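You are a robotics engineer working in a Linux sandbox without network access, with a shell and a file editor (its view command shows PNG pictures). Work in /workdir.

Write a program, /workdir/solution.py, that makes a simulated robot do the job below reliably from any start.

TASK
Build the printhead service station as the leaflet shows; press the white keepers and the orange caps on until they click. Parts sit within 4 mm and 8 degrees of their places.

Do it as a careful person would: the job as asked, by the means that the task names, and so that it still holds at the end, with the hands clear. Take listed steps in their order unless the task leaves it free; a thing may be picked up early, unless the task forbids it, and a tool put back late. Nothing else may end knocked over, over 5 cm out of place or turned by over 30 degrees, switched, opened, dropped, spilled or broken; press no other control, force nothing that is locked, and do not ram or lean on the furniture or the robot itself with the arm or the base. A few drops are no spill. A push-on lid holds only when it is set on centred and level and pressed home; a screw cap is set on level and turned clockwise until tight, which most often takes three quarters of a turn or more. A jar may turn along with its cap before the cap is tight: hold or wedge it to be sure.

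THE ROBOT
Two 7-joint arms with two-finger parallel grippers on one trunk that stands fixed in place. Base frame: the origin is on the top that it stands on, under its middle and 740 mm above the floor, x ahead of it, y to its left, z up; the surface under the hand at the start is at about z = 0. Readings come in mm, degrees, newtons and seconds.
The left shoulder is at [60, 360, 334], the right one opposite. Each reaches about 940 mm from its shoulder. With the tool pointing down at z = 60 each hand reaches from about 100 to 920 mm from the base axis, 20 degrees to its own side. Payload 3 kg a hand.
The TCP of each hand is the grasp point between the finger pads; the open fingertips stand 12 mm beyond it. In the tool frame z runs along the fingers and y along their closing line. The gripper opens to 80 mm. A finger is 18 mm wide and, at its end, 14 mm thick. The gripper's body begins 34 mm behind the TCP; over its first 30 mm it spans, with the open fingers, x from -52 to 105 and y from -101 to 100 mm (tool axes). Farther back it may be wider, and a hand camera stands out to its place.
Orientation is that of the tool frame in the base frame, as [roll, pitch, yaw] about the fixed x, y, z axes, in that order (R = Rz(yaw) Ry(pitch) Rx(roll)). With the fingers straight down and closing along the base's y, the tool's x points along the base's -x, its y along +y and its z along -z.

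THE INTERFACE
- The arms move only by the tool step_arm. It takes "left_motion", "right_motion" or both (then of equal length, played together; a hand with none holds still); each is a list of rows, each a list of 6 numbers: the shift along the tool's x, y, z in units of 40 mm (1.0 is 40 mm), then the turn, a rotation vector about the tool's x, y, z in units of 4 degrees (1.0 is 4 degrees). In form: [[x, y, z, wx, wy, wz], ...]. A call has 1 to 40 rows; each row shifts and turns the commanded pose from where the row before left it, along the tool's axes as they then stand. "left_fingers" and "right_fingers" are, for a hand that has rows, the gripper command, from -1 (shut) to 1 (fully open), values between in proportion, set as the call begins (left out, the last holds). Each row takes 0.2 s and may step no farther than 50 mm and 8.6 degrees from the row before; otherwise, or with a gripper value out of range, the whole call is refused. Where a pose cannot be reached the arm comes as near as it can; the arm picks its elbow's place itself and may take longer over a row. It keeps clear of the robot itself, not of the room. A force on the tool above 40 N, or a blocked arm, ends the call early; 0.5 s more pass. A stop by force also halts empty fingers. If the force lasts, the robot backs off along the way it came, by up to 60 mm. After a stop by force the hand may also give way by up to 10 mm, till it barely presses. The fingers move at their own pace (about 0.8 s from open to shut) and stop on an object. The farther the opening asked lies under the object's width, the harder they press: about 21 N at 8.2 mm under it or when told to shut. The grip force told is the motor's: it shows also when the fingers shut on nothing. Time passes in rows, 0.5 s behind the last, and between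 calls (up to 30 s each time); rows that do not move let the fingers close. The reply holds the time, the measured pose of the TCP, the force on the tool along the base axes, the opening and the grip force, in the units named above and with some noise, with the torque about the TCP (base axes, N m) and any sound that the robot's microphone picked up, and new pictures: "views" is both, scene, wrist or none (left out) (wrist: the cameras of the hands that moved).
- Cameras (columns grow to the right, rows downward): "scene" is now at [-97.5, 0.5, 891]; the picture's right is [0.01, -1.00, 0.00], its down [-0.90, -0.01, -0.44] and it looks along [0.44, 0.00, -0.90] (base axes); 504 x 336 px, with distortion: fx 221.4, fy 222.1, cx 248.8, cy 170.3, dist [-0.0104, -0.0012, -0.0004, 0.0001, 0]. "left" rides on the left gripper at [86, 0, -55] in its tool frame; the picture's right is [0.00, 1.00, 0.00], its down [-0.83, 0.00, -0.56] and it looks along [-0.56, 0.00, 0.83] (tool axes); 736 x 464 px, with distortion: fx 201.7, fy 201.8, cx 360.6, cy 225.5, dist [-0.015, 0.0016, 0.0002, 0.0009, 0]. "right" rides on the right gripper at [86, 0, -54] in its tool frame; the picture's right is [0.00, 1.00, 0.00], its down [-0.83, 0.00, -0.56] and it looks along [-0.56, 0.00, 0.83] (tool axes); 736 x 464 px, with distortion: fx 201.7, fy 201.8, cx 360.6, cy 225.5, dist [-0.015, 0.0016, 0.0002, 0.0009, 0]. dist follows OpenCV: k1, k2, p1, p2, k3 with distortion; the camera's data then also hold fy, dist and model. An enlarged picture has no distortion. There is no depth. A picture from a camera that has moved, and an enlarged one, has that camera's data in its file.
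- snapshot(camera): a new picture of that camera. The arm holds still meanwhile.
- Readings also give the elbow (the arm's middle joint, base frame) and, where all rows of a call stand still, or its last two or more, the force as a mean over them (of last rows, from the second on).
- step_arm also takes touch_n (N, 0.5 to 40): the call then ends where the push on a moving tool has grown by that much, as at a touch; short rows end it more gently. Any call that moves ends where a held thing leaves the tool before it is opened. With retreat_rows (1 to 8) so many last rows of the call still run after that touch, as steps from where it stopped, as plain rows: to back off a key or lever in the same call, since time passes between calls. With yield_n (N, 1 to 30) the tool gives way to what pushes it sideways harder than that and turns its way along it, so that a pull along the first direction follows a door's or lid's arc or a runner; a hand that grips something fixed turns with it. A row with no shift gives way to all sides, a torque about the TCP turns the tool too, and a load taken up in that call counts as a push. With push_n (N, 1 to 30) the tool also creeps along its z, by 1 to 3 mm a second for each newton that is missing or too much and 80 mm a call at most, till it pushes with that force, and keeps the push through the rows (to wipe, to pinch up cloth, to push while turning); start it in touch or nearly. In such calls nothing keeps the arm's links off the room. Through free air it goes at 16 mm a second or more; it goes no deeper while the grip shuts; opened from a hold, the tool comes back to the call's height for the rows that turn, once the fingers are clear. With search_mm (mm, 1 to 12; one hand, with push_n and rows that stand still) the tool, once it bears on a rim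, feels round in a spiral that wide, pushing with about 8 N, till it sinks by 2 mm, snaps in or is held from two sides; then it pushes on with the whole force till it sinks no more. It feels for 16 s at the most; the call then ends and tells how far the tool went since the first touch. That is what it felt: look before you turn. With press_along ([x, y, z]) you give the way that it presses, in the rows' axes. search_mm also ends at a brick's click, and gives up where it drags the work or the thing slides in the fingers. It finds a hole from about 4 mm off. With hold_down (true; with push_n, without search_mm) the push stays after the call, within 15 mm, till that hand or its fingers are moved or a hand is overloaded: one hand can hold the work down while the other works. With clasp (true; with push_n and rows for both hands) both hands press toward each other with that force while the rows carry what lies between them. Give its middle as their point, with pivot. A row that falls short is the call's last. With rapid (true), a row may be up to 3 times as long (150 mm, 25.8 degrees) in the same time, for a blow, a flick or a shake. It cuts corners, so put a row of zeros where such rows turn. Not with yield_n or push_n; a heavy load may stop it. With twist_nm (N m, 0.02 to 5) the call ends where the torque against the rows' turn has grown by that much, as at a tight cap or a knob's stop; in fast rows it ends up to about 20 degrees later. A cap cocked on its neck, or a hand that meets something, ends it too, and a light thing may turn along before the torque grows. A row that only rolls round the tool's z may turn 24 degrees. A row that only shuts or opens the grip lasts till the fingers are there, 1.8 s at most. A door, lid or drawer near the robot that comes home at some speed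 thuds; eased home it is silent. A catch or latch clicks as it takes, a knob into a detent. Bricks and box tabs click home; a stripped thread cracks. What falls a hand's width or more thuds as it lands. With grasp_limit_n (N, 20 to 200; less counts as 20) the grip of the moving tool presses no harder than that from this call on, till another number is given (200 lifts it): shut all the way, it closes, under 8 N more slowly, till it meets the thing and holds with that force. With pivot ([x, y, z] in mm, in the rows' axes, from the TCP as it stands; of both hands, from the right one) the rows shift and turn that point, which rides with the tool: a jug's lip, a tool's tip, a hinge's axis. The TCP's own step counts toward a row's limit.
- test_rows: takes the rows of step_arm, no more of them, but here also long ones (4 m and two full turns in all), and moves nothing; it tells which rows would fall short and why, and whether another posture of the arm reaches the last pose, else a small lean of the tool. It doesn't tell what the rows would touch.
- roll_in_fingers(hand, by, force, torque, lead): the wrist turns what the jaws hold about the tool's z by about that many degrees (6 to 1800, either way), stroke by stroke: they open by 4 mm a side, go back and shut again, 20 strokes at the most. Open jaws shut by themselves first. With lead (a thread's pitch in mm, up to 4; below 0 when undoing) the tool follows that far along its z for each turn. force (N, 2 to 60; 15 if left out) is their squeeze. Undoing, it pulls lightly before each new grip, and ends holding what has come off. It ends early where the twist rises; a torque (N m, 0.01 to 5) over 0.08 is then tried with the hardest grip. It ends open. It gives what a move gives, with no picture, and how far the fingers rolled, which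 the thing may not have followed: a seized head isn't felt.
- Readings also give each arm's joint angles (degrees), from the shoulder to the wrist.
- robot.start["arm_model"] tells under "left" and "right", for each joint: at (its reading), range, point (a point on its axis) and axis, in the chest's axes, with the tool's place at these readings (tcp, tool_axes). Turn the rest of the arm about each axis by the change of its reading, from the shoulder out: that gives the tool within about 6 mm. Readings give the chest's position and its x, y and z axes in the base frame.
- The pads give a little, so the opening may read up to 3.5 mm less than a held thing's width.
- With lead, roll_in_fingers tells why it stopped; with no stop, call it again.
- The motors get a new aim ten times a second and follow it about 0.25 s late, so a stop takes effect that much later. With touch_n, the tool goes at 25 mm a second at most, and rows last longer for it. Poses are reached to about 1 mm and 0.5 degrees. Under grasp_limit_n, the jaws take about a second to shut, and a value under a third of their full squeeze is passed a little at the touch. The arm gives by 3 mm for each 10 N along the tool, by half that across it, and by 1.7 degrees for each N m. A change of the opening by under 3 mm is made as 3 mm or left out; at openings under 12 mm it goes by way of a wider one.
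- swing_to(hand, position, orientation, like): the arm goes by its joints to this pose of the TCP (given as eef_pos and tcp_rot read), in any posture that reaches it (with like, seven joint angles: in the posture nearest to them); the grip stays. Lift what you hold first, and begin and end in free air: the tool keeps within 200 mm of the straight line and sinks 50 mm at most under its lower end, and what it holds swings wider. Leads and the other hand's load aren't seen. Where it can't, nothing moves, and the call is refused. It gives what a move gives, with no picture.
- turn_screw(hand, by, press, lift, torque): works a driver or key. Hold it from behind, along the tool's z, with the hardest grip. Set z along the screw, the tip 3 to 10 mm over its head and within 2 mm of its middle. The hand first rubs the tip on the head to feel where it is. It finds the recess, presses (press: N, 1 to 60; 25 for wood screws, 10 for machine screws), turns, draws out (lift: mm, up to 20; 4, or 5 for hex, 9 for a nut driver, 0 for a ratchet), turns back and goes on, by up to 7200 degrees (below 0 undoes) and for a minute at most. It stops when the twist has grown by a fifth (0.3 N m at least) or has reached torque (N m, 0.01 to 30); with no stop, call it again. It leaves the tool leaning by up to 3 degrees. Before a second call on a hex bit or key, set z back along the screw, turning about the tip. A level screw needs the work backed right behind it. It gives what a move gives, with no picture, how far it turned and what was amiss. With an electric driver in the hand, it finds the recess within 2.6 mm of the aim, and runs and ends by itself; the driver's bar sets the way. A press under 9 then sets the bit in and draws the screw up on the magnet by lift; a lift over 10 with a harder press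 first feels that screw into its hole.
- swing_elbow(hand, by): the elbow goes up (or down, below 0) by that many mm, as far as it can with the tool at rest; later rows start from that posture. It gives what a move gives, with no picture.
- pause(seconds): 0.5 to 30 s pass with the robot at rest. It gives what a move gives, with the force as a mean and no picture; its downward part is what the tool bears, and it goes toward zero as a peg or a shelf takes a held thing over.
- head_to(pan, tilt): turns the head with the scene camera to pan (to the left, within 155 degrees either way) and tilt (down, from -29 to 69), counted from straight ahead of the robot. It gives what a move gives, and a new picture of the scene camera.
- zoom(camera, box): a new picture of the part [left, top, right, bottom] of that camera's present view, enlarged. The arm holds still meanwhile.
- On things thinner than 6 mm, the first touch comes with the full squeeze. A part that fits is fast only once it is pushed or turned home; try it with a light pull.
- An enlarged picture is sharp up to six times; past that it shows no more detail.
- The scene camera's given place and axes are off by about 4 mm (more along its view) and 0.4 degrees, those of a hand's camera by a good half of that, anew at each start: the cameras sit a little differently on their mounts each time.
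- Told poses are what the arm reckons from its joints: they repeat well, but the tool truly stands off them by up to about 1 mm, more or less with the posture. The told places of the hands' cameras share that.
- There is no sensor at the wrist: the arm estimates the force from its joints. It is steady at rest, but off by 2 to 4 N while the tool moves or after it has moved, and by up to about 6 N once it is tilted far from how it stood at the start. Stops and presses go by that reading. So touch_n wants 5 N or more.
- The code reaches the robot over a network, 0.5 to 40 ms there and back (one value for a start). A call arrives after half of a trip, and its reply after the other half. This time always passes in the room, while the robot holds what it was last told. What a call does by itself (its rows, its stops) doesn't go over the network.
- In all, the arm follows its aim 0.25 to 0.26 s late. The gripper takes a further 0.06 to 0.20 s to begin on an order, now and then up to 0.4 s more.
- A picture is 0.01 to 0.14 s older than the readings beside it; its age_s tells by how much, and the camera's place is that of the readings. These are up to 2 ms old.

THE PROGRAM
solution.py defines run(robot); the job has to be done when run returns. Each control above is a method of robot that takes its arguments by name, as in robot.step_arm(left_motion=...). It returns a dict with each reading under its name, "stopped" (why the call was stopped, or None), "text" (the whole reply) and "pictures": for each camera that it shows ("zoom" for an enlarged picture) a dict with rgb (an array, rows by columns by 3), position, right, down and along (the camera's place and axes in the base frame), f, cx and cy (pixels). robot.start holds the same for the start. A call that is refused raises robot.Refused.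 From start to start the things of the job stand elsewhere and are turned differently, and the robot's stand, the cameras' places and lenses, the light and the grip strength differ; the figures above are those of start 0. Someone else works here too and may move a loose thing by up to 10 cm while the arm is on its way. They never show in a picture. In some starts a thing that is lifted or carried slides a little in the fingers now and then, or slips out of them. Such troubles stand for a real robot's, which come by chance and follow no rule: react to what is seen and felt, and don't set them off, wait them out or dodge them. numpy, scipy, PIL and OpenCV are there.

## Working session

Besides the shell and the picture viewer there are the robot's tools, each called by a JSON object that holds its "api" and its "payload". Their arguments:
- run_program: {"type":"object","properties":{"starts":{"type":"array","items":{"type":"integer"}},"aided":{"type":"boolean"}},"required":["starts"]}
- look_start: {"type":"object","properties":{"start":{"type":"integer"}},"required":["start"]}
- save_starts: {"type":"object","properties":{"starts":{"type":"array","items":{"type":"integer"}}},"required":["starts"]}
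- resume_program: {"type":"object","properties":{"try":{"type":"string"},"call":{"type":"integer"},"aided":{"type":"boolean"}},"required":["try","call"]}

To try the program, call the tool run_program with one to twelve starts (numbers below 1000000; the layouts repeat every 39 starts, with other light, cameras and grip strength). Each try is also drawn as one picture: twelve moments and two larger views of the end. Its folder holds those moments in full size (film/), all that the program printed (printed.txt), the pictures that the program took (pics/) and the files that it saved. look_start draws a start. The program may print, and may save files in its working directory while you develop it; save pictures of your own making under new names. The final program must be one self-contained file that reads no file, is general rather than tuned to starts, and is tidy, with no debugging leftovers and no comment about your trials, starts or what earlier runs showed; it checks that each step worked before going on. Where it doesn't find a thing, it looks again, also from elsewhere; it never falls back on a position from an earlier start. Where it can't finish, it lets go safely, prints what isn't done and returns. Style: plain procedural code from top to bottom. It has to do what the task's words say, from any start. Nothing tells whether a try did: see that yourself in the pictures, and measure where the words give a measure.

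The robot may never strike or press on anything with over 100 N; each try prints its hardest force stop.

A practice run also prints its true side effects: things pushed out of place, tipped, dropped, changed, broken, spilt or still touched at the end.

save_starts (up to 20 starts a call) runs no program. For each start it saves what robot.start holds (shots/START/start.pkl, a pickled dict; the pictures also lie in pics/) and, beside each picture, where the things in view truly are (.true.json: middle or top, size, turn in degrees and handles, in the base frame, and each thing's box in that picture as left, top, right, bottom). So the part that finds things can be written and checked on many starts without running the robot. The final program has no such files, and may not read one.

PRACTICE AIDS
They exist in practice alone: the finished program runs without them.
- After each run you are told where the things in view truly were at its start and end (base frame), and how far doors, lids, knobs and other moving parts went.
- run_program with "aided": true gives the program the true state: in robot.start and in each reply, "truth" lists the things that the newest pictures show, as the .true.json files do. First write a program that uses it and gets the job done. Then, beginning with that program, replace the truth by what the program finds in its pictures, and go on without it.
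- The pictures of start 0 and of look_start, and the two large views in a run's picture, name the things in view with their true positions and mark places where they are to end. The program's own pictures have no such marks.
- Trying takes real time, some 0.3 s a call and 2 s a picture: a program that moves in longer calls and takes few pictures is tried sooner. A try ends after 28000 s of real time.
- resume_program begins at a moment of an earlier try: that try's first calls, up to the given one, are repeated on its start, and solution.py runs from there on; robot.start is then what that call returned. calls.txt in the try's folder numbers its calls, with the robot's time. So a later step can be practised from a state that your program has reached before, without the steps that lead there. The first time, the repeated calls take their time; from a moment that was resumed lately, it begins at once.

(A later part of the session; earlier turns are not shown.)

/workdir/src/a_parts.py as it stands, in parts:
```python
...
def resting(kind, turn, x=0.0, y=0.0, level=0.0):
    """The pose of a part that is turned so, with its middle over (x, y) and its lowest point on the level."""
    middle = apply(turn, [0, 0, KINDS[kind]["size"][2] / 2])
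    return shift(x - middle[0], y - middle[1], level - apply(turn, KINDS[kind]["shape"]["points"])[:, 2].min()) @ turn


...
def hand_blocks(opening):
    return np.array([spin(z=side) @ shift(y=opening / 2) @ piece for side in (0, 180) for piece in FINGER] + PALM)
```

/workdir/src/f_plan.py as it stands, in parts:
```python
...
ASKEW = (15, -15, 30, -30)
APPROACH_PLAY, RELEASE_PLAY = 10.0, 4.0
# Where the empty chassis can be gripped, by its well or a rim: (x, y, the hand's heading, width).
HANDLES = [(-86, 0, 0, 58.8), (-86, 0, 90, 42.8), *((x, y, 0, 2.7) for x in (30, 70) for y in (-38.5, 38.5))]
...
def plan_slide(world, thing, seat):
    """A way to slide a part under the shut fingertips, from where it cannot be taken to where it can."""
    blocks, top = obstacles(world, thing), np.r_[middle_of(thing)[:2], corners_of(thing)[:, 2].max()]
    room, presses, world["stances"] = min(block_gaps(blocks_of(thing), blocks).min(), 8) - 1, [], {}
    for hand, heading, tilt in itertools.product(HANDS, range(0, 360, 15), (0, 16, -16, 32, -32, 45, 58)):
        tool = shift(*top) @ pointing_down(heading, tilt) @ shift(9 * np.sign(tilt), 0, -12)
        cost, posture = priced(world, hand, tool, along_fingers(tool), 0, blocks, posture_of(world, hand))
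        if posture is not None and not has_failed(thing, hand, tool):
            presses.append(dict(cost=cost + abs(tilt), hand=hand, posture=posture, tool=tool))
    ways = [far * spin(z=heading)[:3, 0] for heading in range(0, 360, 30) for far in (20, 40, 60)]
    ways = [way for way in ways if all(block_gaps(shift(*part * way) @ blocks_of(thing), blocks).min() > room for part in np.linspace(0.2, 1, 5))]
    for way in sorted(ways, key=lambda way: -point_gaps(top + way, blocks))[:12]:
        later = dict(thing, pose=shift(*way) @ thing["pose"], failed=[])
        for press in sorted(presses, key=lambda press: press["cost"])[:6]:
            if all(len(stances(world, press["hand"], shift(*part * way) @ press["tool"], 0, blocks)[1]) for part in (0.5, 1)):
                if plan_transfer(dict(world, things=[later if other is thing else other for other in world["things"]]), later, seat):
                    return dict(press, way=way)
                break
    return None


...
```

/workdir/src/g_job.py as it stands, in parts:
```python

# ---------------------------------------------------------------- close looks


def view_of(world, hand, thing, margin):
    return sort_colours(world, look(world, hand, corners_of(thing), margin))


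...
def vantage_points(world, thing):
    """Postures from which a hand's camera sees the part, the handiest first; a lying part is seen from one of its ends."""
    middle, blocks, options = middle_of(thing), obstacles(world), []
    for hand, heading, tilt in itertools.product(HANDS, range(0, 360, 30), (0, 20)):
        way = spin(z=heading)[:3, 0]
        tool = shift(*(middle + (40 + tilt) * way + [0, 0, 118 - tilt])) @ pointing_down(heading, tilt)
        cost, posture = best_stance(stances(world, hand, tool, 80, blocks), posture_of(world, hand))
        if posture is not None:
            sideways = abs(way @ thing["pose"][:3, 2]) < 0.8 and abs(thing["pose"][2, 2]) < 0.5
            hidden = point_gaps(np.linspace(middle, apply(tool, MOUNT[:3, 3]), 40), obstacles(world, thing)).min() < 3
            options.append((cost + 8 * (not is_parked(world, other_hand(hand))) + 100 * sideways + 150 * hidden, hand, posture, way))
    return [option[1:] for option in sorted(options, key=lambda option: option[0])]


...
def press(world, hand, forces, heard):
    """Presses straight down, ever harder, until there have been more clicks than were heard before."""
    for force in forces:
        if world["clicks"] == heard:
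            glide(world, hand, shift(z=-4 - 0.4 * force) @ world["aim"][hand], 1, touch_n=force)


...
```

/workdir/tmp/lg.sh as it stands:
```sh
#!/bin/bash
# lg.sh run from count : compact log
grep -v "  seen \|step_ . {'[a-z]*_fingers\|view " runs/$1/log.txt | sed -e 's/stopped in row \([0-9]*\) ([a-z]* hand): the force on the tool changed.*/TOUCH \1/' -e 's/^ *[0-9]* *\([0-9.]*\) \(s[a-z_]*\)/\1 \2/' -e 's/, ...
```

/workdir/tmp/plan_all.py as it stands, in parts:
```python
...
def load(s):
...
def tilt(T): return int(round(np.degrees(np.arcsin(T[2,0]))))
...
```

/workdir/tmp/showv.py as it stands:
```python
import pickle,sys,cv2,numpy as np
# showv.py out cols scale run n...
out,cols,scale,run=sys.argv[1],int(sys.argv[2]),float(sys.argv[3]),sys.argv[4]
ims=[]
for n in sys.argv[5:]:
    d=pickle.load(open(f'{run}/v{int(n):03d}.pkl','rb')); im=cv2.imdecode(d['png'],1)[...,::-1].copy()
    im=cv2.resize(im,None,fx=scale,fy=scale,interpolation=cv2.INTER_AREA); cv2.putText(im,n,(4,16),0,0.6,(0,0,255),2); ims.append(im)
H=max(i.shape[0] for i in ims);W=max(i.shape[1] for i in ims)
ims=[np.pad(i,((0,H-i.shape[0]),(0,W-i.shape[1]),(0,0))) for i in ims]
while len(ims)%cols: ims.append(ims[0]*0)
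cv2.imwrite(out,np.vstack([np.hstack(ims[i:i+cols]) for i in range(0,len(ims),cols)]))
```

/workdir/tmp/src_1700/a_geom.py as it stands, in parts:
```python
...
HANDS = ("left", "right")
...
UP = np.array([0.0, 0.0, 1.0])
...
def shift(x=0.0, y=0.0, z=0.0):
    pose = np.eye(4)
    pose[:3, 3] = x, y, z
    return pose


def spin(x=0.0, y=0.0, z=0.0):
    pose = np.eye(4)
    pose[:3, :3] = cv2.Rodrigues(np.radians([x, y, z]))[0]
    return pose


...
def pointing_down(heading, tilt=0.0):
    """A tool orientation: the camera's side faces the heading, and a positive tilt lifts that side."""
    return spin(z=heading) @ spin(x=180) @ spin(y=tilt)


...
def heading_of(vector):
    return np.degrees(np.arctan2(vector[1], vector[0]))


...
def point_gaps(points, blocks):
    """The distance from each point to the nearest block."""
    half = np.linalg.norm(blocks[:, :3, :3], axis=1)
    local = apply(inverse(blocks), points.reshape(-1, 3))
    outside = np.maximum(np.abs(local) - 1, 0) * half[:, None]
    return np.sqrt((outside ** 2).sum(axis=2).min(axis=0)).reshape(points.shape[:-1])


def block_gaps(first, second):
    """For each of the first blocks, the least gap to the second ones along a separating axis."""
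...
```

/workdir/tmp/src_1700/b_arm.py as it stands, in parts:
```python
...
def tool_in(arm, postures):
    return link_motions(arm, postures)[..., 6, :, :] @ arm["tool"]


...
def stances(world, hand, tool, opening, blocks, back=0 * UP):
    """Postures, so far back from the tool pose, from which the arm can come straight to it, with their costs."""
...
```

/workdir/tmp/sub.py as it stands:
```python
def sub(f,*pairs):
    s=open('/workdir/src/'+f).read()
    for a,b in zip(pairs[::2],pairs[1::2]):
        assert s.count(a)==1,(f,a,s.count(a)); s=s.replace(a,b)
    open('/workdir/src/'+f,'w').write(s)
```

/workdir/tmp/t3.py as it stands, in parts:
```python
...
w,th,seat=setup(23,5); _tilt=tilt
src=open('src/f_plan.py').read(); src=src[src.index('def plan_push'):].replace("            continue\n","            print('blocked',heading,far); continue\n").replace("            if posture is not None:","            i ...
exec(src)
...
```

{"api": "run_program", "payload": {"starts": [22,3,1,23], "aided": true}}

```text
start 22: the program ran to its end; ended at 107 s after 46 calls; force stops 0; side effects: none; picture: runs/029_start22/film.png
truly, at the start (base frame, mm): station chassis middle [272.0, -164.0, 21.0], turned 114.0 degrees; waste ink pad middle [217.0, 296.0, 14.0], turned -24.0 degrees; spittoon hood middle [147.0, 23.0, 17.0], turned 169.0 degrees; nozzle wiper middle [409.0, -88.0, 16.0], turned 146.0 degrees; nozzle wiper middle [228.0, 66.0, 16.0], turned -83.0 degrees; sled spring middle [265.0, 112.0, 10.0], turned 82.0 degrees; sled spring middle [254.0, 241.0, 10.0], turned 21.0 degrees; cap sled middle [395.0, 1.0, 6.0], turned -1.0 degrees; post keeper middle [293.0, -432.0, 7.0], turned -116.0 degrees; post keeper middle [460.0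, -371.0, 7.0], turned -4.0 degrees; nozzle cap middle [278.0, -340.0, 7.0], turned -31.0 degrees; nozzle cap middle [360.0, -337.0, 7.0], turned -121.0 degrees; nozzle cap middle [463.0, -233.0, 7.0], turned 17.0 degrees; leaflet middle [610.0, -125.0, 133.0], turned -90.0 degrees; pack of surface wipes middle [601.0, 295.0, 27.0], turned -83.0 degrees
truly, at the end (base frame, mm): station chassis middle [272.0, -164.0, 21.0], turned 114.0 degrees; waste ink pad middle [217.0, 296.0, 14.0], turned -24.0 degrees; spittoon hood middle [146.0, 7.0, 17.0], turned 170.0 degrees; nozzle wiper middle [409.0, -88.0, 16.0], turned 146.0 degrees; nozzle wiper middle [228.0, 66.0, 16.0], turned -83.0 degrees; sled spring middle [265.0, 112.0, 10.0], turned 82.0 degrees; sled spring middle [254.0, 241.0, 10.0], turned 21.0 degrees; cap sled middle [395.0, 1.0, 6.0], turned -1.0 degrees; post keeper middle [293.0, -432.0, 7.0], turned -116.0 degrees; post keeper middle [461.0, -420.0, 7.0], turned -5.0 degrees; nozzle cap middle [278.0, -340.0, 7.0], turned -31.0 degrees; nozzle cap middle [360.0, -337.0, 7.0], turned -121.0 degrees; nozzle cap middle [463.0, -233.0, 7.0], turned 17.0 degrees; mug middle [601.0, 685.0, 48.0], turned -125.0 degrees; pack of surface wipes middle [601.0, 295.0, 27.0], turned -83.0 degrees
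Not done: these parts are not in place: pad, hood, spring, spring, wiper, wiper, sled, keeper, keeper, cap, cap, cap, cap

start 3: the program ran to its end; ended at 151 s after 77 calls; force stops 0; side effects: none; picture: runs/029_start3/film.png
truly, at the start (base frame, mm): station chassis middle [241.0, -59.0, 21.0], turned 178.0 degrees; waste ink pad middle [373.0, 62.0, 14.0], turned -83.0 degrees; spittoon hood middle [298.0, 254.0, 17.0], turned 160.0 degrees; nozzle wiper middle [414.0, 383.0, 16.0], turned -75.0 degrees; nozzle wiper middle [341.0, 165.0, 16.0], turned -85.0 degrees; sled spring middle [451.0, 163.0, 10.0], turned 82.0 degrees; sled spring middle [272.0, 119.0, 10.0], turned 127.0 degrees; cap sled middle [153.0, -202.0, 6.0], turned 152.0 degrees; post keeper middle [232.0, 57.0, 7.0], turned 75.0 degrees; post keeper middle [193.0, -130.0, 7.0], turned -155.0 degrees; nozzle cap middle [255.0, -193.0, 7.0], turned -133.0 degrees; nozzle cap middle [216.0, 113.0, 7.0], turned -8.0 degrees; nozzle cap middle [282.0, -376.0, 7.0], turned -56.0 degrees; nozzle cap middle [461.0, -43.0, 7.0], turned -34.0 degrees; leaflet middle [610.0, 25.0, 133.0], turned -90.0 degrees; pack of surface wipes middle [601.0, 445.0, 27.0], turned -83.0 degrees
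truly, at the end (base frame, mm): station chassis middle [241.0, -59.0, 21.0], turned 178.0 degrees; waste ink pad middle [373.0, 62.0, 14.0], turned -83.0 degrees; spittoon hood middle [298.0, 254.0, 17.0], turned 160.0 degrees; nozzle wiper middle [414.0, 383.0, 16.0], turned -75.0 degrees; nozzle wiper middle [419.0, -180.0, 16.0], turned -90.0 degrees; sled spring middle [451.0, 163.0, 10.0], turned 82.0 degrees; sled spring middle [272.0, 119.0, 10.0], turned 127.0 degrees; cap sled middle [417.0, 262.0, 6.0], turned 147.0 degrees; post keeper middle [232.0, 57.0, 7.0], turned 75.0 degrees; post keeper middle [193.0, -130.0, 7.0], turned -155.0 degrees; nozzle cap middle [255.0, -193.0, 7.0], turned -133.0 degrees; nozzle cap middle [216.0, 113.0, 7.0], turned -8.0 degrees; nozzle cap middle [282.0, -376.0, 7.0], turned -56.0 degrees; nozzle cap middle [442.0, -18.0, 7.0], turned -64.0 degrees; pack of surface wipes middle [601.0, 445.0, 27.0], turned -83.0 degrees
Not done: these parts are not in place: pad, hood, spring, spring, wiper, wiper, sled, keeper, keeper, cap, cap, cap, cap

start 1: the program ran to its end; ended at 203 s after 95 calls; force stops 0; side effects: none; picture: runs/029_start1/film.png
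truly, at the start (base frame, mm): station chassis middle [190.0, 44.0, 21.0], turned 88.0 degrees; waste ink pad middle [410.0, 293.0, 14.0], turned -33.0 degrees; spittoon hood middle [292.0, 493.0, 17.0], turned 147.0 degrees; nozzle wiper middle [304.0, 151.0, 16.0], turned 148.0 degrees; nozzle wiper middle [274.0, 260.0, 16.0], turned 113.0 degrees; sled spring middle [431.0, 197.0, 10.0], turned 17.0 degrees; cap sled middle [414.0, -171.0, 6.0], turned 158.0 degrees; post keeper middle [350.0, -21.0, 7.0], turned -82.0 degrees; post keeper middle [339.0, -315.0, 7.0], turned -30.0 degrees; nozzle cap middle [202.0, -199.0, 7.0], turned 84.0 degrees; nozzle cap middle [104.0, -69.0, 7.0], turned -3.0 degrees; nozzle cap middle [334.0, -77.0, 7.0], turned -26.0 degrees; nozzle cap middle [375.0, 30.0, 7.0], turned -85.0 degrees; leaflet middle [610.0, 125.0, 133.0], turned -90.0 degrees; pack of surface wipes middle [601.0, 545.0, 27.0], turned -83.0 degrees
truly, at the end (base frame, mm): station chassis middle [190.0, 44.0, 21.0], turned 88.0 degrees; waste ink pad middle [295.0, 64.0, 14.0], turned -31.0 degrees; spittoon hood middle [439.0, 420.0, 17.0], turned 101.0 degrees; nozzle wiper middle [304.0, 151.0, 16.0], turned 148.0 degrees; nozzle wiper middle [274.0, 260.0, 16.0], turned 113.0 degrees; sled spring middle [431.0, 197.0, 10.0], turned 17.0 degrees; cap sled middle [432.0, -200.0, 6.0], turned 158.0 degrees; post keeper middle [350.0, -21.0, 7.0], turned -82.0 degrees; post keeper middle [339.0, -315.0, 7.0], turned -30.0 degrees; nozzle cap middle [202.0, -199.0, 7.0], turned 84.0 degrees; nozzle cap middle [400.0, 120.0, 7.0], turned 29.0 degrees; nozzle cap middle [334.0, -77.0, 7.0], turned -26.0 degrees; nozzle cap middle [375.0, 30.0,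 7.0], turned -85.0 degrees; pack of surface wipes middle [601.0, 545.0, 27.0], turned -83.0 degrees; sticky notes middle [601.0, -715.0, 5.0], turned -102.0 degrees
Not done: these parts are not in place: pad, hood, spring, spring, wiper, wiper, sled, keeper, keeper, cap, cap, cap, cap

start 23: the program ran to its end; ended at 181 s after 64 calls; force stops 0; side effects: none; picture: runs/029_start23/film.png
truly, at the start (base frame, mm): station chassis middle [253.0, -275.0, 21.0], turned -21.0 degrees; waste ink pad middle [321.0, 58.0, 14.0], turned -23.0 degrees; spittoon hood middle [112.0, -17.0, 17.0], turned 71.0 degrees; nozzle wiper middle [330.0, 172.0, 16.0], turned 122.0 degrees; nozzle wiper middle [528.0, 200.0, 16.0], turned 126.0 degrees; sled spring middle [449.0, 229.0, 10.0], turned 114.0 degrees; sled spring middle [242.0, -87.0, 10.0], turned 128.0 degrees; cap sled middle [390.0, -86.0, 6.0], turned -1.0 degrees; post keeper middle [427.0, -301.0, 7.0], turned -140.0 degrees; post keeper middle [276.0, -143.0, 7.0], turned 160.0 degrees; nozzle cap middle [406.0, -454.0, 7.0], turned 106.0 degrees; nozzle cap middle [212.0, -32.0, 7.0], turned 73.0 degrees; nozzle cap middle [265.0, -386.0, 7.0], turned -74.0 degrees; leaflet middle [581.0, -84.0, 133.0], turned -93.0 degrees
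truly, at the end (base frame, mm): station chassis middle [253.0, -275.0, 21.0], turned -21.0 degrees; waste ink pad middle [330.0, 56.0, 14.0], turned -15.0 degrees; spittoon hood middle [112.0, -17.0, 17.0], turned 71.0 degrees; nozzle wiper middle [330.0, 172.0, 16.0], turned 122.0 degrees; nozzle wiper middle [567.0, 201.0, 16.0], turned 126.0 degrees; sled spring middle [423.0, 278.0, 10.0], turned 115.0 degrees; sled spring middle [242.0, -87.0, 10.0], turned 128.0 degrees; cap sled middle [390.0, -86.0, 6.0], turned -1.0 degrees; post keeper middle [427.0, -301.0, 7.0], turned -140.0 degrees; post keeper middle [276.0, -143.0, 7.0], turned 160.0 degrees; nozzle cap middle [406.0, -454.0, 7.0], turned 106.0 degrees; nozzle cap middle [212.0, -32.0, 7.0], turned 73.0 degrees; nozzle cap middle [265.0, -386.0, 7.0], turned -74.0 degrees; pack of surface wipes middle [601.0, 345.0, 27.0], turned -83.0 degrees; mug middle [601.0, 735.0, 48.0], turned -125.0 degrees
Not done: these parts are not in place: pad, hood, spring, spring, wiper, wiper, sled, keeper, keeper, cap, cap, cap, cap
```

```bash
cd /workdir; for s in 22 3 1 23; do echo == $s; grep "EXP\|SLIDE\|UNREACH\|took\|push_n\|FELL\|PUT\|touch_n': 6" runs/029_start$s/log.txt | sed -e 's/stopped in row \([0-9]*\) ([a-z]* hand): the force on the tool changed.*/TOUCH \1/' -e "s/'press_along.*}//" -e 's/, / /g' -e 's/  */ /g' | cut -c1-160; done
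```

```text
== 22
 EXP cap slide [ 163.4 -385.32 6.5 ] -110.01895946851732
 SLIDE cap None
 EXP expected [ 163.4 -385.32 6.5 ] -110.01895946851732 -3.765046558780974e-22
 EXP found [ 163.4 -385.32 6.5 ] -110.01895946851732 -3.765046558780974e-22
 EXP keeper slide [ 458.51 -370.13 7. ] 89.99999868070054
 SLIDE keeper ('right' array([ -0. -60. 0.]) array([-0.87 -0.5 0. ]))
 134 62.6 step_ r {'touch_n': 6} [458.9 -369.6 26.7] F [1.2 0.9 2.7] w 0.0 TOUCH 8
 141 68.0 step_ r {'push_n': 6 [457.4 -431.4 26.5] F [1.0 2.0 5.0] w 0.0 
 EXP expected [ 458.51 -430.13 7. ] 89.99999868070054 0.9999999999999999
 EXP found [ 460.94 -420.55 7. ] 89.99999868070054 1.0
 EXP hood slide [145.77 22.26 17. ] -101.1179198594618
 SLIDE hood ('right' array([ -0. -20. 0.]) array([1. 0. 0.]))
 176 92.8 step_ r {'touch_n': 6} [145.9 22.2 46.1] F [1.5 0.7 2.5] w 0.0 TOUCH 8
 178 94.9 step_ r {'push_n': 6 [145.9 3.4 46.2] F [1.2 2.7 7.0] w 0.0 
 EXP expected [145.77 2.26 17. ] -101.1179198594618 0.9999999999999999
 EXP found [146.4 7.3 17. ] -100.37585699293554 0.9999999999999999
== 3
 EXP sled askew [ 152.15 -202.19 5.5 ] -118.03813254890397
 EXP plan 51.17691453623979
 took [ 0.01 0.07 0.18 -0.1 0.2 -0.12] 51.17691453623979 35.2
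 143 73.1 step_ l {'touch_n': 6} [424.8 257.3 22.0] F [-0.5 -0.2 -0.6] w 35.2 
 145 74.7 step_ l {'touch_n': 6} [422.3 258.5 16.3] F [-0.7 -0.2 0.8] w 35.2 
 EXP expected [420.22 259.65 5.5 ] -119.81869092375342 0.9999999999999996
 EXP found [416.15 262.64 5.5 ] -123.08492249247993 1.0
 EXP cap askew [460.14 -43.12 6.5 ] -122.43752439418553
 EXP plan 33.248711305964285
 took [ 0.62 -0.23 0. 0.1 -0.01 -0.03] 33.248711305964285 30.2
 186 103.0 step_ l {'touch_n': 6} [438.2 -19.5 19.1] F [0.3 -0.3 -1.7] w 30.2 
 188 104.3 step_ l {'touch_n': 6} [438.6 -19.5 13.1] F [-0.1 -0.2 -0.8] w 30.2 
 EXP expected [439.67 -20.12 6.5 ] -119.79997664548549 -5.26458389815055e-20
 EXP found [442.29 -17.41 6.5 ] -155.1000857139875 -5.974220835284243e-21
 EXP wiper askew [341.48 165.2 15.5 ] -176.76830982809142
 EXP plan 26.784609690826542
 took [-0.13 0.38 0.4 0.11 -0.16 0.04] 26.784609690826542 25.3
 231 136.8 step_ r {'touch_n': 6} [420.1 -180.5 32.1] F [-0.5 1.0 -0.3] w 25.3 
 232 138.1 step_ r {'touch_n': 6} [420.0 -180.6 27.0] F [-1.0 0.8 0.5] w 25.3 
 EXP expected [ 420.18 -180.92 15.5 ] -149.99999999999997 1.0000000000000004
 EXP found [ 419.41 -180.43 15.5 ] 178.54843078570428 1.0
== 1
 EXP cap askew [104.28 -68.51 6.5 ] 87.62533562770568
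 EXP plan 33.24871130596429
 took [ 0.48 -0.02 -0.04 0.19 0.11 -0.18] 33.24871130596429 30.1
 132 69.8 step_ l {'touch_n': 6} [400.0 120.1 19.9] F [0.4 0.6 0.3] w 30.1 
 135 71.3 step_ l {'touch_n': 6} [399.2 120.4 14.6] F [1.0 -0.4 0.5] w 30.1 
 EXP expected [399.77 120.08 6.5 ] 59.78593290093405 3.637266147805067e-17
 EXP found [400.53 120.67 6.5 ] 89.56525608616691 7.324323362576405e-21
 EXP sled slide [ 413.66 -170.75 5.5 ] -111.85895460069149
 SLIDE sled ('left' array([ 20. -34.64 0. ]) array([ 0.87 -0.5 0. ]))
 186 105.9 step_ l {'touch_n': 6} [414.0 -171.3 23.1] F [1.4 0.4 2.5] w 0.0 TOUCH 8
 192 109.6 step_ l {'push_n': 6 [434.7 -205.0 23.3] F [-0.9 1.0 7.3] w 0.0 
 EXP expected [ 433.66 -205.39 5.5 ] -111.85895460069149 1.0
 EXP found [ 432.34 -198.95 5.5 ] -112.50897306074688 1.0
 EXP pad askew [409.31 292.13 14. ] -122.58269289309672
 EXP plan 59.5456285907223
 took [-0.29 0.62 1.1 0.07 -0.07 0.06] 59.5456285907223 38.5
 240 144.6 step_ r {'touch_n': 6} [300.5 60.4 34.1] F [-0.3 -0.3 -0.5] w 38.5 
 242 146.1 step_ r {'touch_n': 6} [300.5 60.3 29.6] F [-0.6 1.2 0.2] w 38.5 TOUCH 4
 EXP expected [301.11 59.98 14. ] -120.09990129387047 1.0
 EXP found [295.72 63.64 14. ] -120.1614261106745 1.0000000000000002
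 EXP hood askew [291.6 492.35 17. ] -122.93053492156685
 EXP plan 62.43524478543749
 took [ 0.08 0.24 0.1 0.09 -0.18 0.1 ] 62.43524478543749 52.5
 290 185.6 step_ l {'touch_n': 6} [440.0 420.0 34.9] F [1.3 -0.4 1.8] w 52.5 
 291 187.0 step_ l {'touch_n': 6} [440.4 420.0 29.3] F [-0.5 -1.2 0.6] w 52.5 
 EXP expected [440.22 419.94 17. ] 179.898952802183 1.0
 EXP found [438.92 420.46 17. ] -169.18775079557037 0.9999999999999998
== 23
 EXP cap slide [ 154.8 -427.37 6.5 ] -139.77127048364332
 SLIDE cap ('right' array([ 51.96 -30. 0. ]) array([-0.37 0.37 0.85]))
 132 63.8 step_ r {'touch_n': 6} [161.8 -434.0 27.1] F [-2.5 -0.8 3.1] w 0.0 TOUCH 12
 137 69.1 step_ r {'push_n': 6 [214.6 -463.6 20.1] F [-2.6 0.8 -0.4] w 0.0 
 EXP expected [ 206.76 -457.37 6.5 ] -139.77127048364332 2.709302387198259e-21
 EXP found [ 206.76 -457.37 6.5 ] -139.77127048364332 2.709302387198259e-21
 EXP wiper slide [527.23 199.7 15.5 ] -145.9602368371037
 SLIDE wiper ('left' array([40. 0. 0.]) array([0. 1. 0.]))
 165 90.3 step_ l {'touch_n': 6} [527.6 199.1 43.1] F [-0.1 -0.9 0.5] w 0.0 TOUCH 8
 170 94.1 step_ l {'push_n': 6 [567.0 199.5 43.0] F [-2.6 -0.6 6.2] w 0.0 
 EXP expected [567.23 199.7 15.5 ] -145.9602368371037 1.0
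 EXP found [566.9 200.34 15.5 ] -144.02659473142276 0.9999999999999999
 EXP spring slide [448.93 229.67 10. ] 89.9999999723549
 SLIDE spring ('right' array([-30. 51.96 0. ]) array([-1. 0. 0.]))
 220 128.8 step_ r {'touch_n': 6} [449.3 230.2 32.5] F [-0.5 -1.8 0.0] w 0.0 TOUCH 9
 230 134.1 step_ r {'push_n': 6 [419.3 282.5 32.6] F [3.5 -2.3 4.3] w 0.0 
 EXP expected [418.93 281.64 10. ] 89.9999999723549 0.9999999999999999
 EXP found [425.49 278.25 6. ] -89.85252124383832 -4.720462836391917e-22
 EXP pad slide [321.53 58.19 14. ] -113.88904901176389
 SLIDE pad ('right' array([60. 0. 0.]) array([-1. 0. 0.]))
 272 165.5 step_ r {'touch_n': 6} [321.6 58.3 38.8] F [0.5 -1.5 1.9] w 0.0 TOUCH 8
 279 170.8 step_ r {'push_n': 6 [381.4 58.0 32.3] F [2.1 -0.9 -1.7] w 0.0 
 EXP expected [381.53 58.19 14. ] -113.88904901176389 1.0000000000000002
 EXP found [329.56 55.67 14. ] -104.50477794320692 0.9999999999999999
```

```bash
cd /workdir; W=200 tmp/lg.sh 029_start23 14 22; grep -n "view \|seen cap" runs/029_start23/log.txt | sed -n 17,26p | cut -c1-170; python3 - <<'E'
import pickle,glob
for f in sorted(glob.glob('/workdir/runs/029_start23/v0*.pkl'))[11:17]:
    v=pickle.load(open(f,'rb')); print(f[-8:],v['time'],[(t['centre'],t['yaw']) for t in v['truth'] or [] if t['name']=='nozzle cap'])
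E
python3 tmp/showv.py tmp/a.png 3 0.6 runs/029_start23 13 14 15
```

```text
57.1 swing r [232.2 -504.9 92.4] F [-1.5 -1.7 -0.4] w 80.1 [-43 15 1 148 2 76 1]
60.8 step_ r [172.3 -444.7 38.9] F [-2.2 -1.6 2.0] w 0.0 
63.8 step_ r {'touch_n': 6} [161.8 -434.0 27.1] F [-2.5 -0.8 3.1] w 0.0 TOUCH 12
69.1 step_ r {'push_n': 6 'press_along': [-0.848048096156426 -1.2246467991473532e-16 0.5299192642332049]} [214.6 -463.6 20.1] F [-2.6 0.8 -0.4] w 0.0 
71.7 step_ r [296.9 -545.1 91.0] F [-3.3 0.2 -0.3] w 0.0 
 EXP expected [ 206.76 -457.37 6.5 ] -139.77127048364332 2.709302387198259e-21
 EXP found [ 206.76 -457.37 6.5 ] -139.77127048364332 2.709302387198259e-21
 EXP wiper slide [527.23 199.7 15.5 ] -145.9602368371037
 SLIDE wiper ('left' array([40. 0. 0.]) array([0. 1. 0.]))
82.3 swing r [429.8 -520.0 329.6] F [0.7 -0.5 -2.3] w 0.0 [-20 -25 -3 145 -2 60 -2]
84.8 swing l [527.4 199.6 107.7] F [-0.3 -0.1 -0.6] w 80.1 [ 18 14 1 139 -1 27 -70]
88.2 step_ l [527.1 199.2 55.3] F [-0.5 -0.6 0.0] w 0.0 
90.3 step_ l {'touch_n': 6} [527.6 199.1 43.1] F [-0.1 -0.9 0.5] w 0.0 TOUCH 8
94.1 step_ l {'push_n': 6 'press_along': [-0.0 -1.2246467991473532e-16 1.0]} [567.0 199.5 43.0] F [-2.6 -0.6 6.2] w 0.0 
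95.6 step_ l [566.4 199.8 105.0] F [-0.5 -0.5 -1.5] w 0.0 
 EXP expected [567.23 199.7 15.5 ] -145.9602368371037 1.0
98.2 swing l [547.6 234.7 134.0] F [0.9 -0.8 -1.2] w 0.0 [ 8 12 6 137 -2 31 -44]
 EXP found [566.9 200.34 15.5 ] -144.02659473142276 0.9999999999999999
 EXP spring slide [448.93 229.67 10. ] 89.9999999723549
 SLIDE spring ('right' array([-30. 51.96 0. ]) array([-1. 0. 0.]))
118.2 swing l [429.7 520.5 329.7] F [-0.2 -1.6 -0.8] w 79.3 [-19 -25 -4 145 -2 60 -2]
121.2 swing r [508.2 -22.6 194.1] F [0.2 -0.3 -0.4] w 0.0 [ 23 15 11 121 16 49 50]
78:    view 13
94:    view 14
109:    view 15
v012.pkl 23.2 [([406.0, -454.0, 7.0], 106.0), ([212.0, -32.0, 7.0], 73.0), ([265.0, -386.0, 7.0], -74.0)]
v013.pkl 100.0 [([406.0, -454.0, 7.0], 106.0), ([212.0, -32.0, 7.0], 73.0), ([265.0, -386.0, 7.0], -74.0)]
v014.pkl 140.8 [([406.0, -454.0, 7.0], 106.0), ([212.0, -32.0, 7.0], 73.0), ([265.0, -386.0, 7.0], -74.0)]
v015.pkl 177.6 [([406.0, -454.0, 7.0], 106.0), ([212.0, -32.0, 7.0], 73.0), ([265.0, -386.0, 7.0], -74.0)]
```

View /workdir/tmp/a.png

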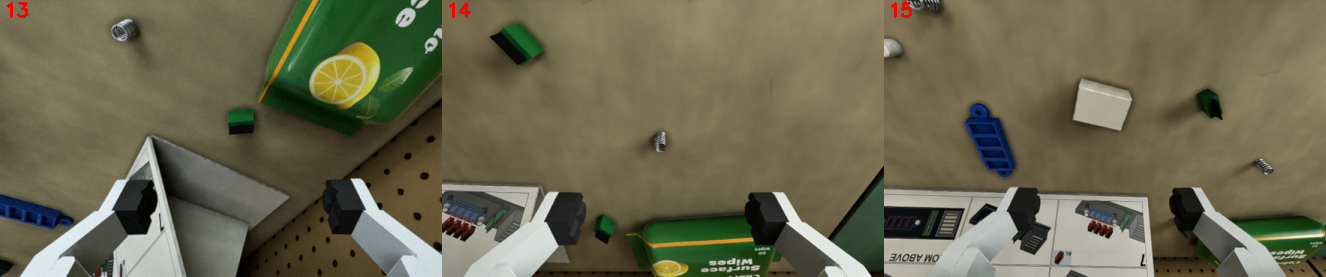

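```bash
cd /workdir; python3 - <<'E'
exec(open('tmp/sub.py').read())
sub('f_plan.py','''    for hand, heading, tilt in itertools.product(HANDS, range(0, 360, 15), (0, 16, -16, 32, -32, 45, 58)):
        tool = shift(*top) @ pointing_down(heading, tilt) @ shift(9 * np.sign(tilt), 0, -12)
''','''    for hand, heading, (tilt, back) in itertools.product(HANDS, range(0, 360, 15), PRESSES):
        tool = shift(*top) @ spin(z=heading) @ shift(-back) @ pointing_down(0, tilt) @ shift(9 * np.sign(tilt), 0, -12)
''','cost=cost + abs(tilt), hand=hand, posture=posture, tool=tool))','cost=cost + abs(tilt) + 10 * back, hand=hand, posture=posture, tool=tool))',
'''APPROACH_PLAY, RELEASE_PLAY = 10.0, 4.0
''','''# How the fingertips may bear on a part to slide it: (tilt, mm back from its middle).
PRESSES = [(0, 0), (16, 0), (-16, 0), (32, 0), (-32, 0), (45, 0), (58, 0), (58, 3), (58, 6)]
APPROACH_PLAY, RELEASE_PLAY = 10.0, 4.0
''','key=lambda way: -point_gaps(top + way, blocks))[:12]','key=lambda way: 0.3 * abs(top[0] + way[0] - 330) - point_gaps(top + way, blocks))[:12]')
sub('g_job.py','''    for hand, heading, tilt in itertools.product(HANDS, range(0, 360, 30), (0, 20)):
        way = spin(z=heading)[:3, 0]
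        tool = shift(*(middle + (40 + tilt) * way + [0, 0, 118 - tilt])) @ pointing_down(heading, tilt)
''','''    for hand, heading, (out, up, tilt, extra) in itertools.product(HANDS, range(0, 360, 30), VANTAGES):
        way = spin(z=heading)[:3, 0]
        tool = shift(*(middle + out * way + up * UP)) @ pointing_down(heading, tilt)
''','options.append((cost + 8 *','options.append((cost + extra + 8 *','''# ---------------------------------------------------------------- close looks

''','''# ---------------------------------------------------------------- close looks

# Where the tool may be for a look at a part: (mm towards the camera's side, mm up, tilt, extra cost).
VANTAGES = [(40, 118, 0, 0), (60, 98, 20, 0), (85, 115, 0, 40), (70, 185, 0, 80)]

''')
E
sed -i "s/^JOBS=.*/JOBS={22:[('cap',(165,-386),'slide')],23:[('cap',(154,-428),'slide')]}/; /^ 1:\[/d" tmp/exp_slide.py; ./build.sh devtail.py tmp/exp_slide.py
```

```text
(no output)
```

{"api": "run_program", "payload": {"starts": [22,23], "aided": true}}

```text
start 22: the program ran to its end; ended at 65 s after 31 calls; force stops 0; side effects: none; picture: runs/030_start22/film.png
truly, at the start (base frame, mm): station chassis middle [272.0, -164.0, 21.0], turned 114.0 degrees; waste ink pad middle [217.0, 296.0, 14.0], turned -24.0 degrees; spittoon hood middle [147.0, 23.0, 17.0], turned 169.0 degrees; nozzle wiper middle [409.0, -88.0, 16.0], turned 146.0 degrees; nozzle wiper middle [228.0, 66.0, 16.0], turned -83.0 degrees; sled spring middle [265.0, 112.0, 10.0], turned 82.0 degrees; sled spring middle [254.0, 241.0, 10.0], turned 21.0 degrees; cap sled middle [395.0, 1.0, 6.0], turned -1.0 degrees; post keeper middle [293.0, -432.0, 7.0], turned -116.0 degrees; post keeper middle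 [460.0, -371.0, 7.0], turned -4.0 degrees; nozzle cap middle [278.0, -340.0, 7.0], turned -31.0 degrees; nozzle cap middle [360.0, -337.0, 7.0], turned -121.0 degrees; nozzle cap middle [463.0, -233.0, 7.0], turned 17.0 degrees; leaflet middle [610.0, -125.0, 133.0], turned -90.0 degrees; pack of surface wipes middle [601.0, 295.0, 27.0], turned -83.0 degrees
truly, at the end (base frame, mm): station chassis middle [272.0, -164.0, 21.0], turned 114.0 degrees; waste ink pad middle [217.0, 296.0, 14.0], turned -24.0 degrees; spittoon hood middle [147.0, 23.0, 17.0], turned 169.0 degrees; nozzle wiper middle [409.0, -88.0, 16.0], turned 146.0 degrees; nozzle wiper middle [228.0, 66.0, 16.0], turned -83.0 degrees; sled spring middle [265.0, 112.0, 10.0], turned 82.0 degrees; sled spring middle [254.0, 241.0, 10.0], turned 21.0 degrees; cap sled middle [395.0, 1.0, 6.0], turned -1.0 degrees; post keeper middle [303.0, -445.0, 7.0], turned -116.0 degrees; post keeper middle [460.0, -371.0, 7.0], turned -4.0 degrees; nozzle cap middle [278.0, -340.0, 7.0], turned -31.0 degrees; nozzle cap middle [360.0, -337.0, 7.0], turned -121.0 degrees; nozzle cap middle [463.0, -233.0, 7.0], turned 17.0 degrees; mug middle [601.0, 685.0, 48.0], turned -125.0 degrees; pack of surface wipes middle [601.0, 295.0, 27.0], turned -83.0 degrees
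Not done: these parts are not in place: pad, hood, spring, spring, wiper, wiper, sled, keeper, keeper, cap, cap, cap, cap

start 23: the program ran to its end; ended at 75 s after 31 calls; force stops 0; side effects: none; picture: runs/030_start23/film.png
truly, at the start (base frame, mm): station chassis middle [253.0, -275.0, 21.0], turned -21.0 degrees; waste ink pad middle [321.0, 58.0, 14.0], turned -23.0 degrees; spittoon hood middle [112.0, -17.0, 17.0], turned 71.0 degrees; nozzle wiper middle [330.0, 172.0, 16.0], turned 122.0 degrees; nozzle wiper middle [528.0, 200.0, 16.0], turned 126.0 degrees; sled spring middle [449.0, 229.0, 10.0], turned 114.0 degrees; sled spring middle [242.0, -87.0, 10.0], turned 128.0 degrees; cap sled middle [390.0, -86.0, 6.0], turned -1.0 degrees; post keeper middle [427.0, -301.0, 7.0], turned -140.0 degrees; post keeper middle [276.0, -143.0, 7.0], turned 160.0 degrees; nozzle cap middle [406.0, -454.0, 7.0], turned 106.0 degrees; nozzle cap middle [212.0, -32.0, 7.0], turned 73.0 degrees; nozzle cap middle [265.0, -386.0, 7.0], turned -74.0 degrees; leaflet middle [581.0, -84.0, 133.0], turned -93.0 degrees
truly, at the end (base frame, mm): station chassis middle [253.0, -275.0, 21.0], turned -21.0 degrees; waste ink pad middle [321.0, 58.0, 14.0], turned -23.0 degrees; spittoon hood middle [112.0, -17.0, 17.0], turned 71.0 degrees; nozzle wiper middle [330.0, 172.0, 16.0], turned 122.0 degrees; nozzle wiper middle [528.0, 200.0, 16.0], turned 126.0 degrees; sled spring middle [449.0, 229.0, 10.0], turned 114.0 degrees; sled spring middle [242.0, -87.0, 10.0], turned 128.0 degrees; cap sled middle [390.0, -86.0, 6.0], turned -1.0 degrees; post keeper middle [427.0, -301.0, 7.0], turned -140.0 degrees; post keeper middle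 [276.0, -143.0, 7.0], turned 160.0 degrees; nozzle cap middle [406.0, -454.0, 7.0], turned 106.0 degrees; nozzle cap middle [212.0, -32.0, 7.0], turned 73.0 degrees; nozzle cap middle [265.0, -386.0, 7.0], turned -74.0 degrees; pack of surface wipes middle [601.0, 345.0, 27.0], turned -83.0 degrees; mug middle [601.0, 735.0, 48.0], turned -125.0 degrees
Not done: these parts are not in place: pad, hood, spring, spring, wiper, wiper, sled, keeper, keeper, cap, cap, cap, cap
```

```bash
cd /workdir; for s in 22 23; do echo == $s; grep "EXP\|SLIDE\|UNREACH\|took\|push_n\|FELL\|PUT\|touch_n': 6" runs/030_start$s/log.txt | sed -e 's/stopped in row \([0-9]*\) ([a-z]* hand): the force on the tool changed.*/TOUCH \1/' -e "s/'press_along.*}//" -e 's/, / /g' -e 's/  */ /g' | cut -c1-220; done
```

```text
== 22
 EXP cap slide [ 163.62 -385.21 6.5 ] -108.56416853163205
 SLIDE cap ('right' array([ 30. -51.96 0. ]) array([-0.53 -0. 0.85]))
 84 54.2 step_ r {'touch_n': 6} [179.6 -385.8 26.8] F [3.2 -0.7 5.0] w 0.0 TOUCH 12
 90 59.5 step_ r {'push_n': 6 [211.1 -437.6 23.3] F [1.3 2.9 8.0] w 0.0 
 EXP expected [ 193.62 -437.17 6.5 ] -108.56416853163205 2.949895467503085e-20
 EXP found [ 193.62 -437.17 6.5 ] -108.56416853163205 2.949895467503085e-20
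== 23
 EXP cap slide [ 155.05 -427.82 6.5 ] -140.84634334439292
 SLIDE cap ('right' array([ 51.96 -30. 0. ]) array([-0.37 0.37 0.85]))
 97 63.0 step_ r {'touch_n': 6} [161.8 -434.7 27.1] F [-1.7 -0.2 2.1] w 0.0 TOUCH 12
 102 68.5 step_ r {'push_n': 6 [213.5 -466.2 19.8] F [-4.3 1.5 7.4] w 0.0 
 EXP expected [ 207.01 -457.82 6.5 ] -140.84634334439292 4.579050644280194e-22
 EXP found [ 207.01 -457.82 6.5 ] -140.84634334439292 4.579050644280194e-22
```

```bash
cd /workdir; python3 - <<'E'
exec(open('tmp/sub.py').read())
sub('g_job.py','(85, 115, 0, 40), (70, 185, 0, 80)]','(-130, 90, 34, 40), (-100, 80, 50, 60), (70, 185, 0, 80)]')
sub('f_plan.py','''            if all(len(stances(world, press["hand"], shift(*part * way) @ press["tool"], 0, blocks)[1]) for part in (0.5, 1)):
''','''            tools = [shift(*part * way) @ press["tool"] for part in np.linspace(0.2, 1, 5)]
            if all(block_gaps(tool @ hand_blocks(0)[6:], blocks).min() > 6 * k / 4 and len(stances(world, press["hand"], tool, 0, blocks)[1])
                   for k, tool in enumerate(tools)):
''')
E
cat > tmp/t17.py <<'E'
exec(open('/workdir/tmp/t5.py').read())
w=load(23); th=[t for t in w['things'] if t['kind']=='cap'][0]
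for at in ((207,-458),(165,-386),(154,-428),(104,-69),(19,215),(61,-197),(65,124),(12,-200),(529,-278),(490,0),(200,380),(120,480),(100,0)):
    th['pose']=resting('cap',spin(y=90),*at); t0=time.time(); v=vantage_points(w,th); print(at,len(v),[(h[0],round(heading_of(x)),tilt(tool_in(w['arms'][h],p))) for h,p,x in v[:5]],round(time.time()-t0,1))
E
python3 tmp/t17.py; ./build.sh devtail.py tmp/exp_slide.py
```

```text
(207, -458) 18 [('r', 150, 34), ('r', 180, 34), ('l', -150, 34), ('r', -150, 34), ('r', 150, 50)] 2.0
(165, -386) 17 [('r', 180, 34), ('l', -150, 34), ('r', 150, 34), ('r', -150, 34), ('r', 150, 50)] 2.0
(154, -428) 16 [('r', 180, 34), ('l', -150, 34), ('r', 150, 34), ('r', -150, 34), ('r', 150, 50)] 2.0
(104, -69) 59 [('l', 0, 0), ('l', -30, 0), ('l', 0, 20), ('l', -30, 20), ('l', 30, 0)] 3.0
(19, 215) 15 [('r', -150, 0), ('r', 150, 34), ('l', 150, 34), ('l', 0, 34), ('l', 30, 34)] 2.4
(61, -197) 19 [('l', 150, 0), ('l', 180, 34), ('l', -150, 34), ('r', -150, 34), ('r', 180, 34)] 2.0
(65, 124) 40 [('r', 0, 0), ('r', -30, 0), ('r', 0, 20), ('r', 30, 0), ('r', 30, 20)] 2.4
(12, -200) 9 [('l', -150, 34), ('r', -150, 34), ('r', 0, 34), ('l', -150, 50), ('r', -150, 50)] 1.9
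(529, -278) 44 [('r', 180, 0), ('r', -150, 0), ('l', 180, 0), ('r', 150, 0), ('l', -150, 0)] 1.9
(490, 0) 68 [('r', 180, 0), ('l', 180, 0), ('l', 150, 0), ('l', 150, 20), ('r', 180, 20)] 3.2
(200, 380) 21 [('l', 180, 34), ('l', -150, 34), ('r', 150, 34), ('l', 150, 34), ('l', 180, 50)] 2.0
(120, 480) 15 [('l', 180, 34), ('l', -150, 34), ('r', 150, 34), ('l', -30, 34), ('l', -150, 50)] 1.9
(100, 0) 54 [('r', 30, 0), ('l', -30, 0), ('r', 0, 20), ('l', 0, 20), ('l', 0, 0)] 3.3
```

{"api": "run_program", "payload": {"starts": [22,23], "aided": true}}

```text
start 22: the program ran to its end; ended at 79 s after 34 calls; force stops 0; side effects: none; picture: runs/031_start22/film.png
truly, at the start (base frame, mm): station chassis middle [272.0, -164.0, 21.0], turned 114.0 degrees; waste ink pad middle [217.0, 296.0, 14.0], turned -24.0 degrees; spittoon hood middle [147.0, 23.0, 17.0], turned 169.0 degrees; nozzle wiper middle [409.0, -88.0, 16.0], turned 146.0 degrees; nozzle wiper middle [228.0, 66.0, 16.0], turned -83.0 degrees; sled spring middle [265.0, 112.0, 10.0], turned 82.0 degrees; sled spring middle [254.0, 241.0, 10.0], turned 21.0 degrees; cap sled middle [395.0, 1.0, 6.0], turned -1.0 degrees; post keeper middle [293.0, -432.0, 7.0], turned -116.0 degrees; post keeper middle [460.0, -371.0, 7.0], turned -4.0 degrees; nozzle cap middle [278.0, -340.0, 7.0], turned -31.0 degrees; nozzle cap middle [360.0, -337.0, 7.0], turned -121.0 degrees; nozzle cap middle [463.0, -233.0, 7.0], turned 17.0 degrees; leaflet middle [610.0, -125.0, 133.0], turned -90.0 degrees; pack of surface wipes middle [601.0, 295.0, 27.0], turned -83.0 degrees
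truly, at the end (base frame, mm): station chassis middle [272.0, -164.0, 21.0], turned 114.0 degrees; waste ink pad middle [217.0, 296.0, 14.0], turned -24.0 degrees; spittoon hood middle [147.0, 23.0, 17.0], turned 169.0 degrees; nozzle wiper middle [409.0, -88.0, 16.0], turned 146.0 degrees; nozzle wiper middle [228.0, 66.0, 16.0], turned -83.0 degrees; sled spring middle [265.0, 112.0, 10.0], turned 82.0 degrees; sled spring middle [254.0, 241.0, 10.0], turned 21.0 degrees; cap sled middle [395.0, 1.0, 6.0], turned -1.0 degrees; post keeper middle [293.0, -432.0, 7.0], turned -116.0 degrees; post keeper middle [460.0, -371.0, 7.0], turned -4.0 degrees; nozzle cap middle [278.0, -340.0, 7.0], turned -31.0 degrees; nozzle cap middle [360.0, -337.0, 7.0], turned -121.0 degrees; nozzle cap middle [463.0, -233.0, 7.0], turned 17.0 degrees; nozzle cap middle [165.0, -385.0, 7.0], turned -19.0 degrees; mug middle [601.0, 685.0, 48.0], turned -125.0 degrees; pack of surface wipes middle [601.0, 295.0, 27.0], turned -83.0 degrees
Not done: these parts are not in place: pad, hood, spring, spring, wiper, wiper, sled, keeper, keeper, cap, cap, cap, cap

start 23: the program ran to its end; ended at 76 s after 34 calls; force stops 0; side effects: none; picture: runs/031_start23/film.png
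truly, at the start (base frame, mm): station chassis middle [253.0, -275.0, 21.0], turned -21.0 degrees; waste ink pad middle [321.0, 58.0, 14.0], turned -23.0 degrees; spittoon hood middle [112.0, -17.0, 17.0], turned 71.0 degrees; nozzle wiper middle [330.0, 172.0, 16.0], turned 122.0 degrees; nozzle wiper middle [528.0, 200.0, 16.0], turned 126.0 degrees; sled spring middle [449.0, 229.0, 10.0], turned 114.0 degrees; sled spring middle [242.0, -87.0, 10.0], turned 128.0 degrees; cap sled middle [390.0, -86.0, 6.0], turned -1.0 degrees; post keeper middle [427.0, -301.0, 7.0], turned -140.0 degrees; post keeper middle [276.0, -143.0, 7.0], turned 160.0 degrees; nozzle cap middle [406.0, -454.0, 7.0], turned 106.0 degrees; nozzle cap middle [212.0, -32.0, 7.0], turned 73.0 degrees; nozzle cap middle [265.0, -386.0, 7.0], turned -74.0 degrees; leaflet middle [581.0, -84.0, 133.0], turned -93.0 degrees
truly, at the end (base frame, mm): station chassis middle [253.0, -275.0, 21.0], turned -21.0 degrees; waste ink pad middle [321.0, 58.0, 14.0], turned -23.0 degrees; spittoon hood middle [112.0, -17.0, 17.0], turned 71.0 degrees; nozzle wiper middle [330.0, 172.0, 16.0], turned 122.0 degrees; nozzle wiper middle [528.0, 200.0, 16.0], turned 126.0 degrees; sled spring middle [449.0, 229.0, 10.0], turned 114.0 degrees; sled spring middle [242.0, -87.0, 10.0], turned 128.0 degrees; cap sled middle [390.0, -86.0, 6.0], turned -1.0 degrees; post keeper middle [427.0, -301.0, 7.0], turned -140.0 degrees; post keeper middle [276.0, -143.0, 7.0], turned 160.0 degrees; nozzle cap middle [406.0, -454.0, 7.0], turned 106.0 degrees; nozzle cap middle [220.0, -491.0, 7.0], turned 133.0 degrees; nozzle cap middle [212.0, -32.0, 7.0], turned 73.0 degrees; nozzle cap middle [265.0, -386.0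, 7.0], turned -74.0 degrees; pack of surface wipes middle [601.0, 345.0, 27.0], turned -83.0 degrees; mug middle [601.0, 735.0, 48.0], turned -125.0 degrees
Not done: these parts are not in place: pad, hood, spring, spring, wiper, wiper, sled, keeper, keeper, cap, cap, cap, cap
```

```bash
cd /workdir; for s in 22 23; do echo == $s; grep "EXP\|SLIDE\|UNREACH\|took\|push_n\|FELL\|PUT\|touch_n': 6" runs/031_start$s/log.txt | sed -e 's/stopped in row \([0-9]*\) ([a-z]* hand): the force on the tool changed.*/TOUCH \1/' -e "s/'press_along.*}//" -e 's/, / /g' -e 's/  */ /g' | cut -c1-220; done
```

```text
== 22
 EXP cap slide [ 163.52 -384.81 6.5 ] -108.55671882291865
 SLIDE cap ('right' array([34.64 20. 0. ]) array([-0.46 0.26 0.85]))
 101 63.8 step_ r {'touch_n': 6} [177.7 -392.8 27.0] F [3.8 -0.8 4.7] w 0.0 TOUCH 12
 105 67.7 step_ r {'push_n': 6 [211.9 -373.1 21.9] F [0.4 -2.8 2.4] w 0.0 
 EXP expected [ 198.16 -364.81 6.5 ] -108.55671882291865 5.723326059561746e-22
 EXP found [ 164.81 -384.99 6.5 ] 70.20642677344128 2.9341852768551872e-21
== 23
 EXP cap slide [ 154.88 -427.3 6.5 ] -139.93280496939903
 SLIDE cap ('right' array([ 51.96 -30. 0. ]) array([-0.37 0.37 0.85]))
 98 60.2 step_ r {'touch_n': 6} [167.1 -439.4 32.8] F [-0.7 -0.9 3.2] w 0.0 TOUCH 8
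 104 65.6 step_ r {'push_n': 6 [217.1 -469.5 20.0] F [-5.3 1.9 5.0] w 0.0 
 EXP expected [ 206.84 -457.3 6.5 ] -139.93280496939903 4.4602819391815555e-21
 EXP found [ 220.31 -491.35 6.5 ] 43.811882698632104 6.079031698002761e-21
```

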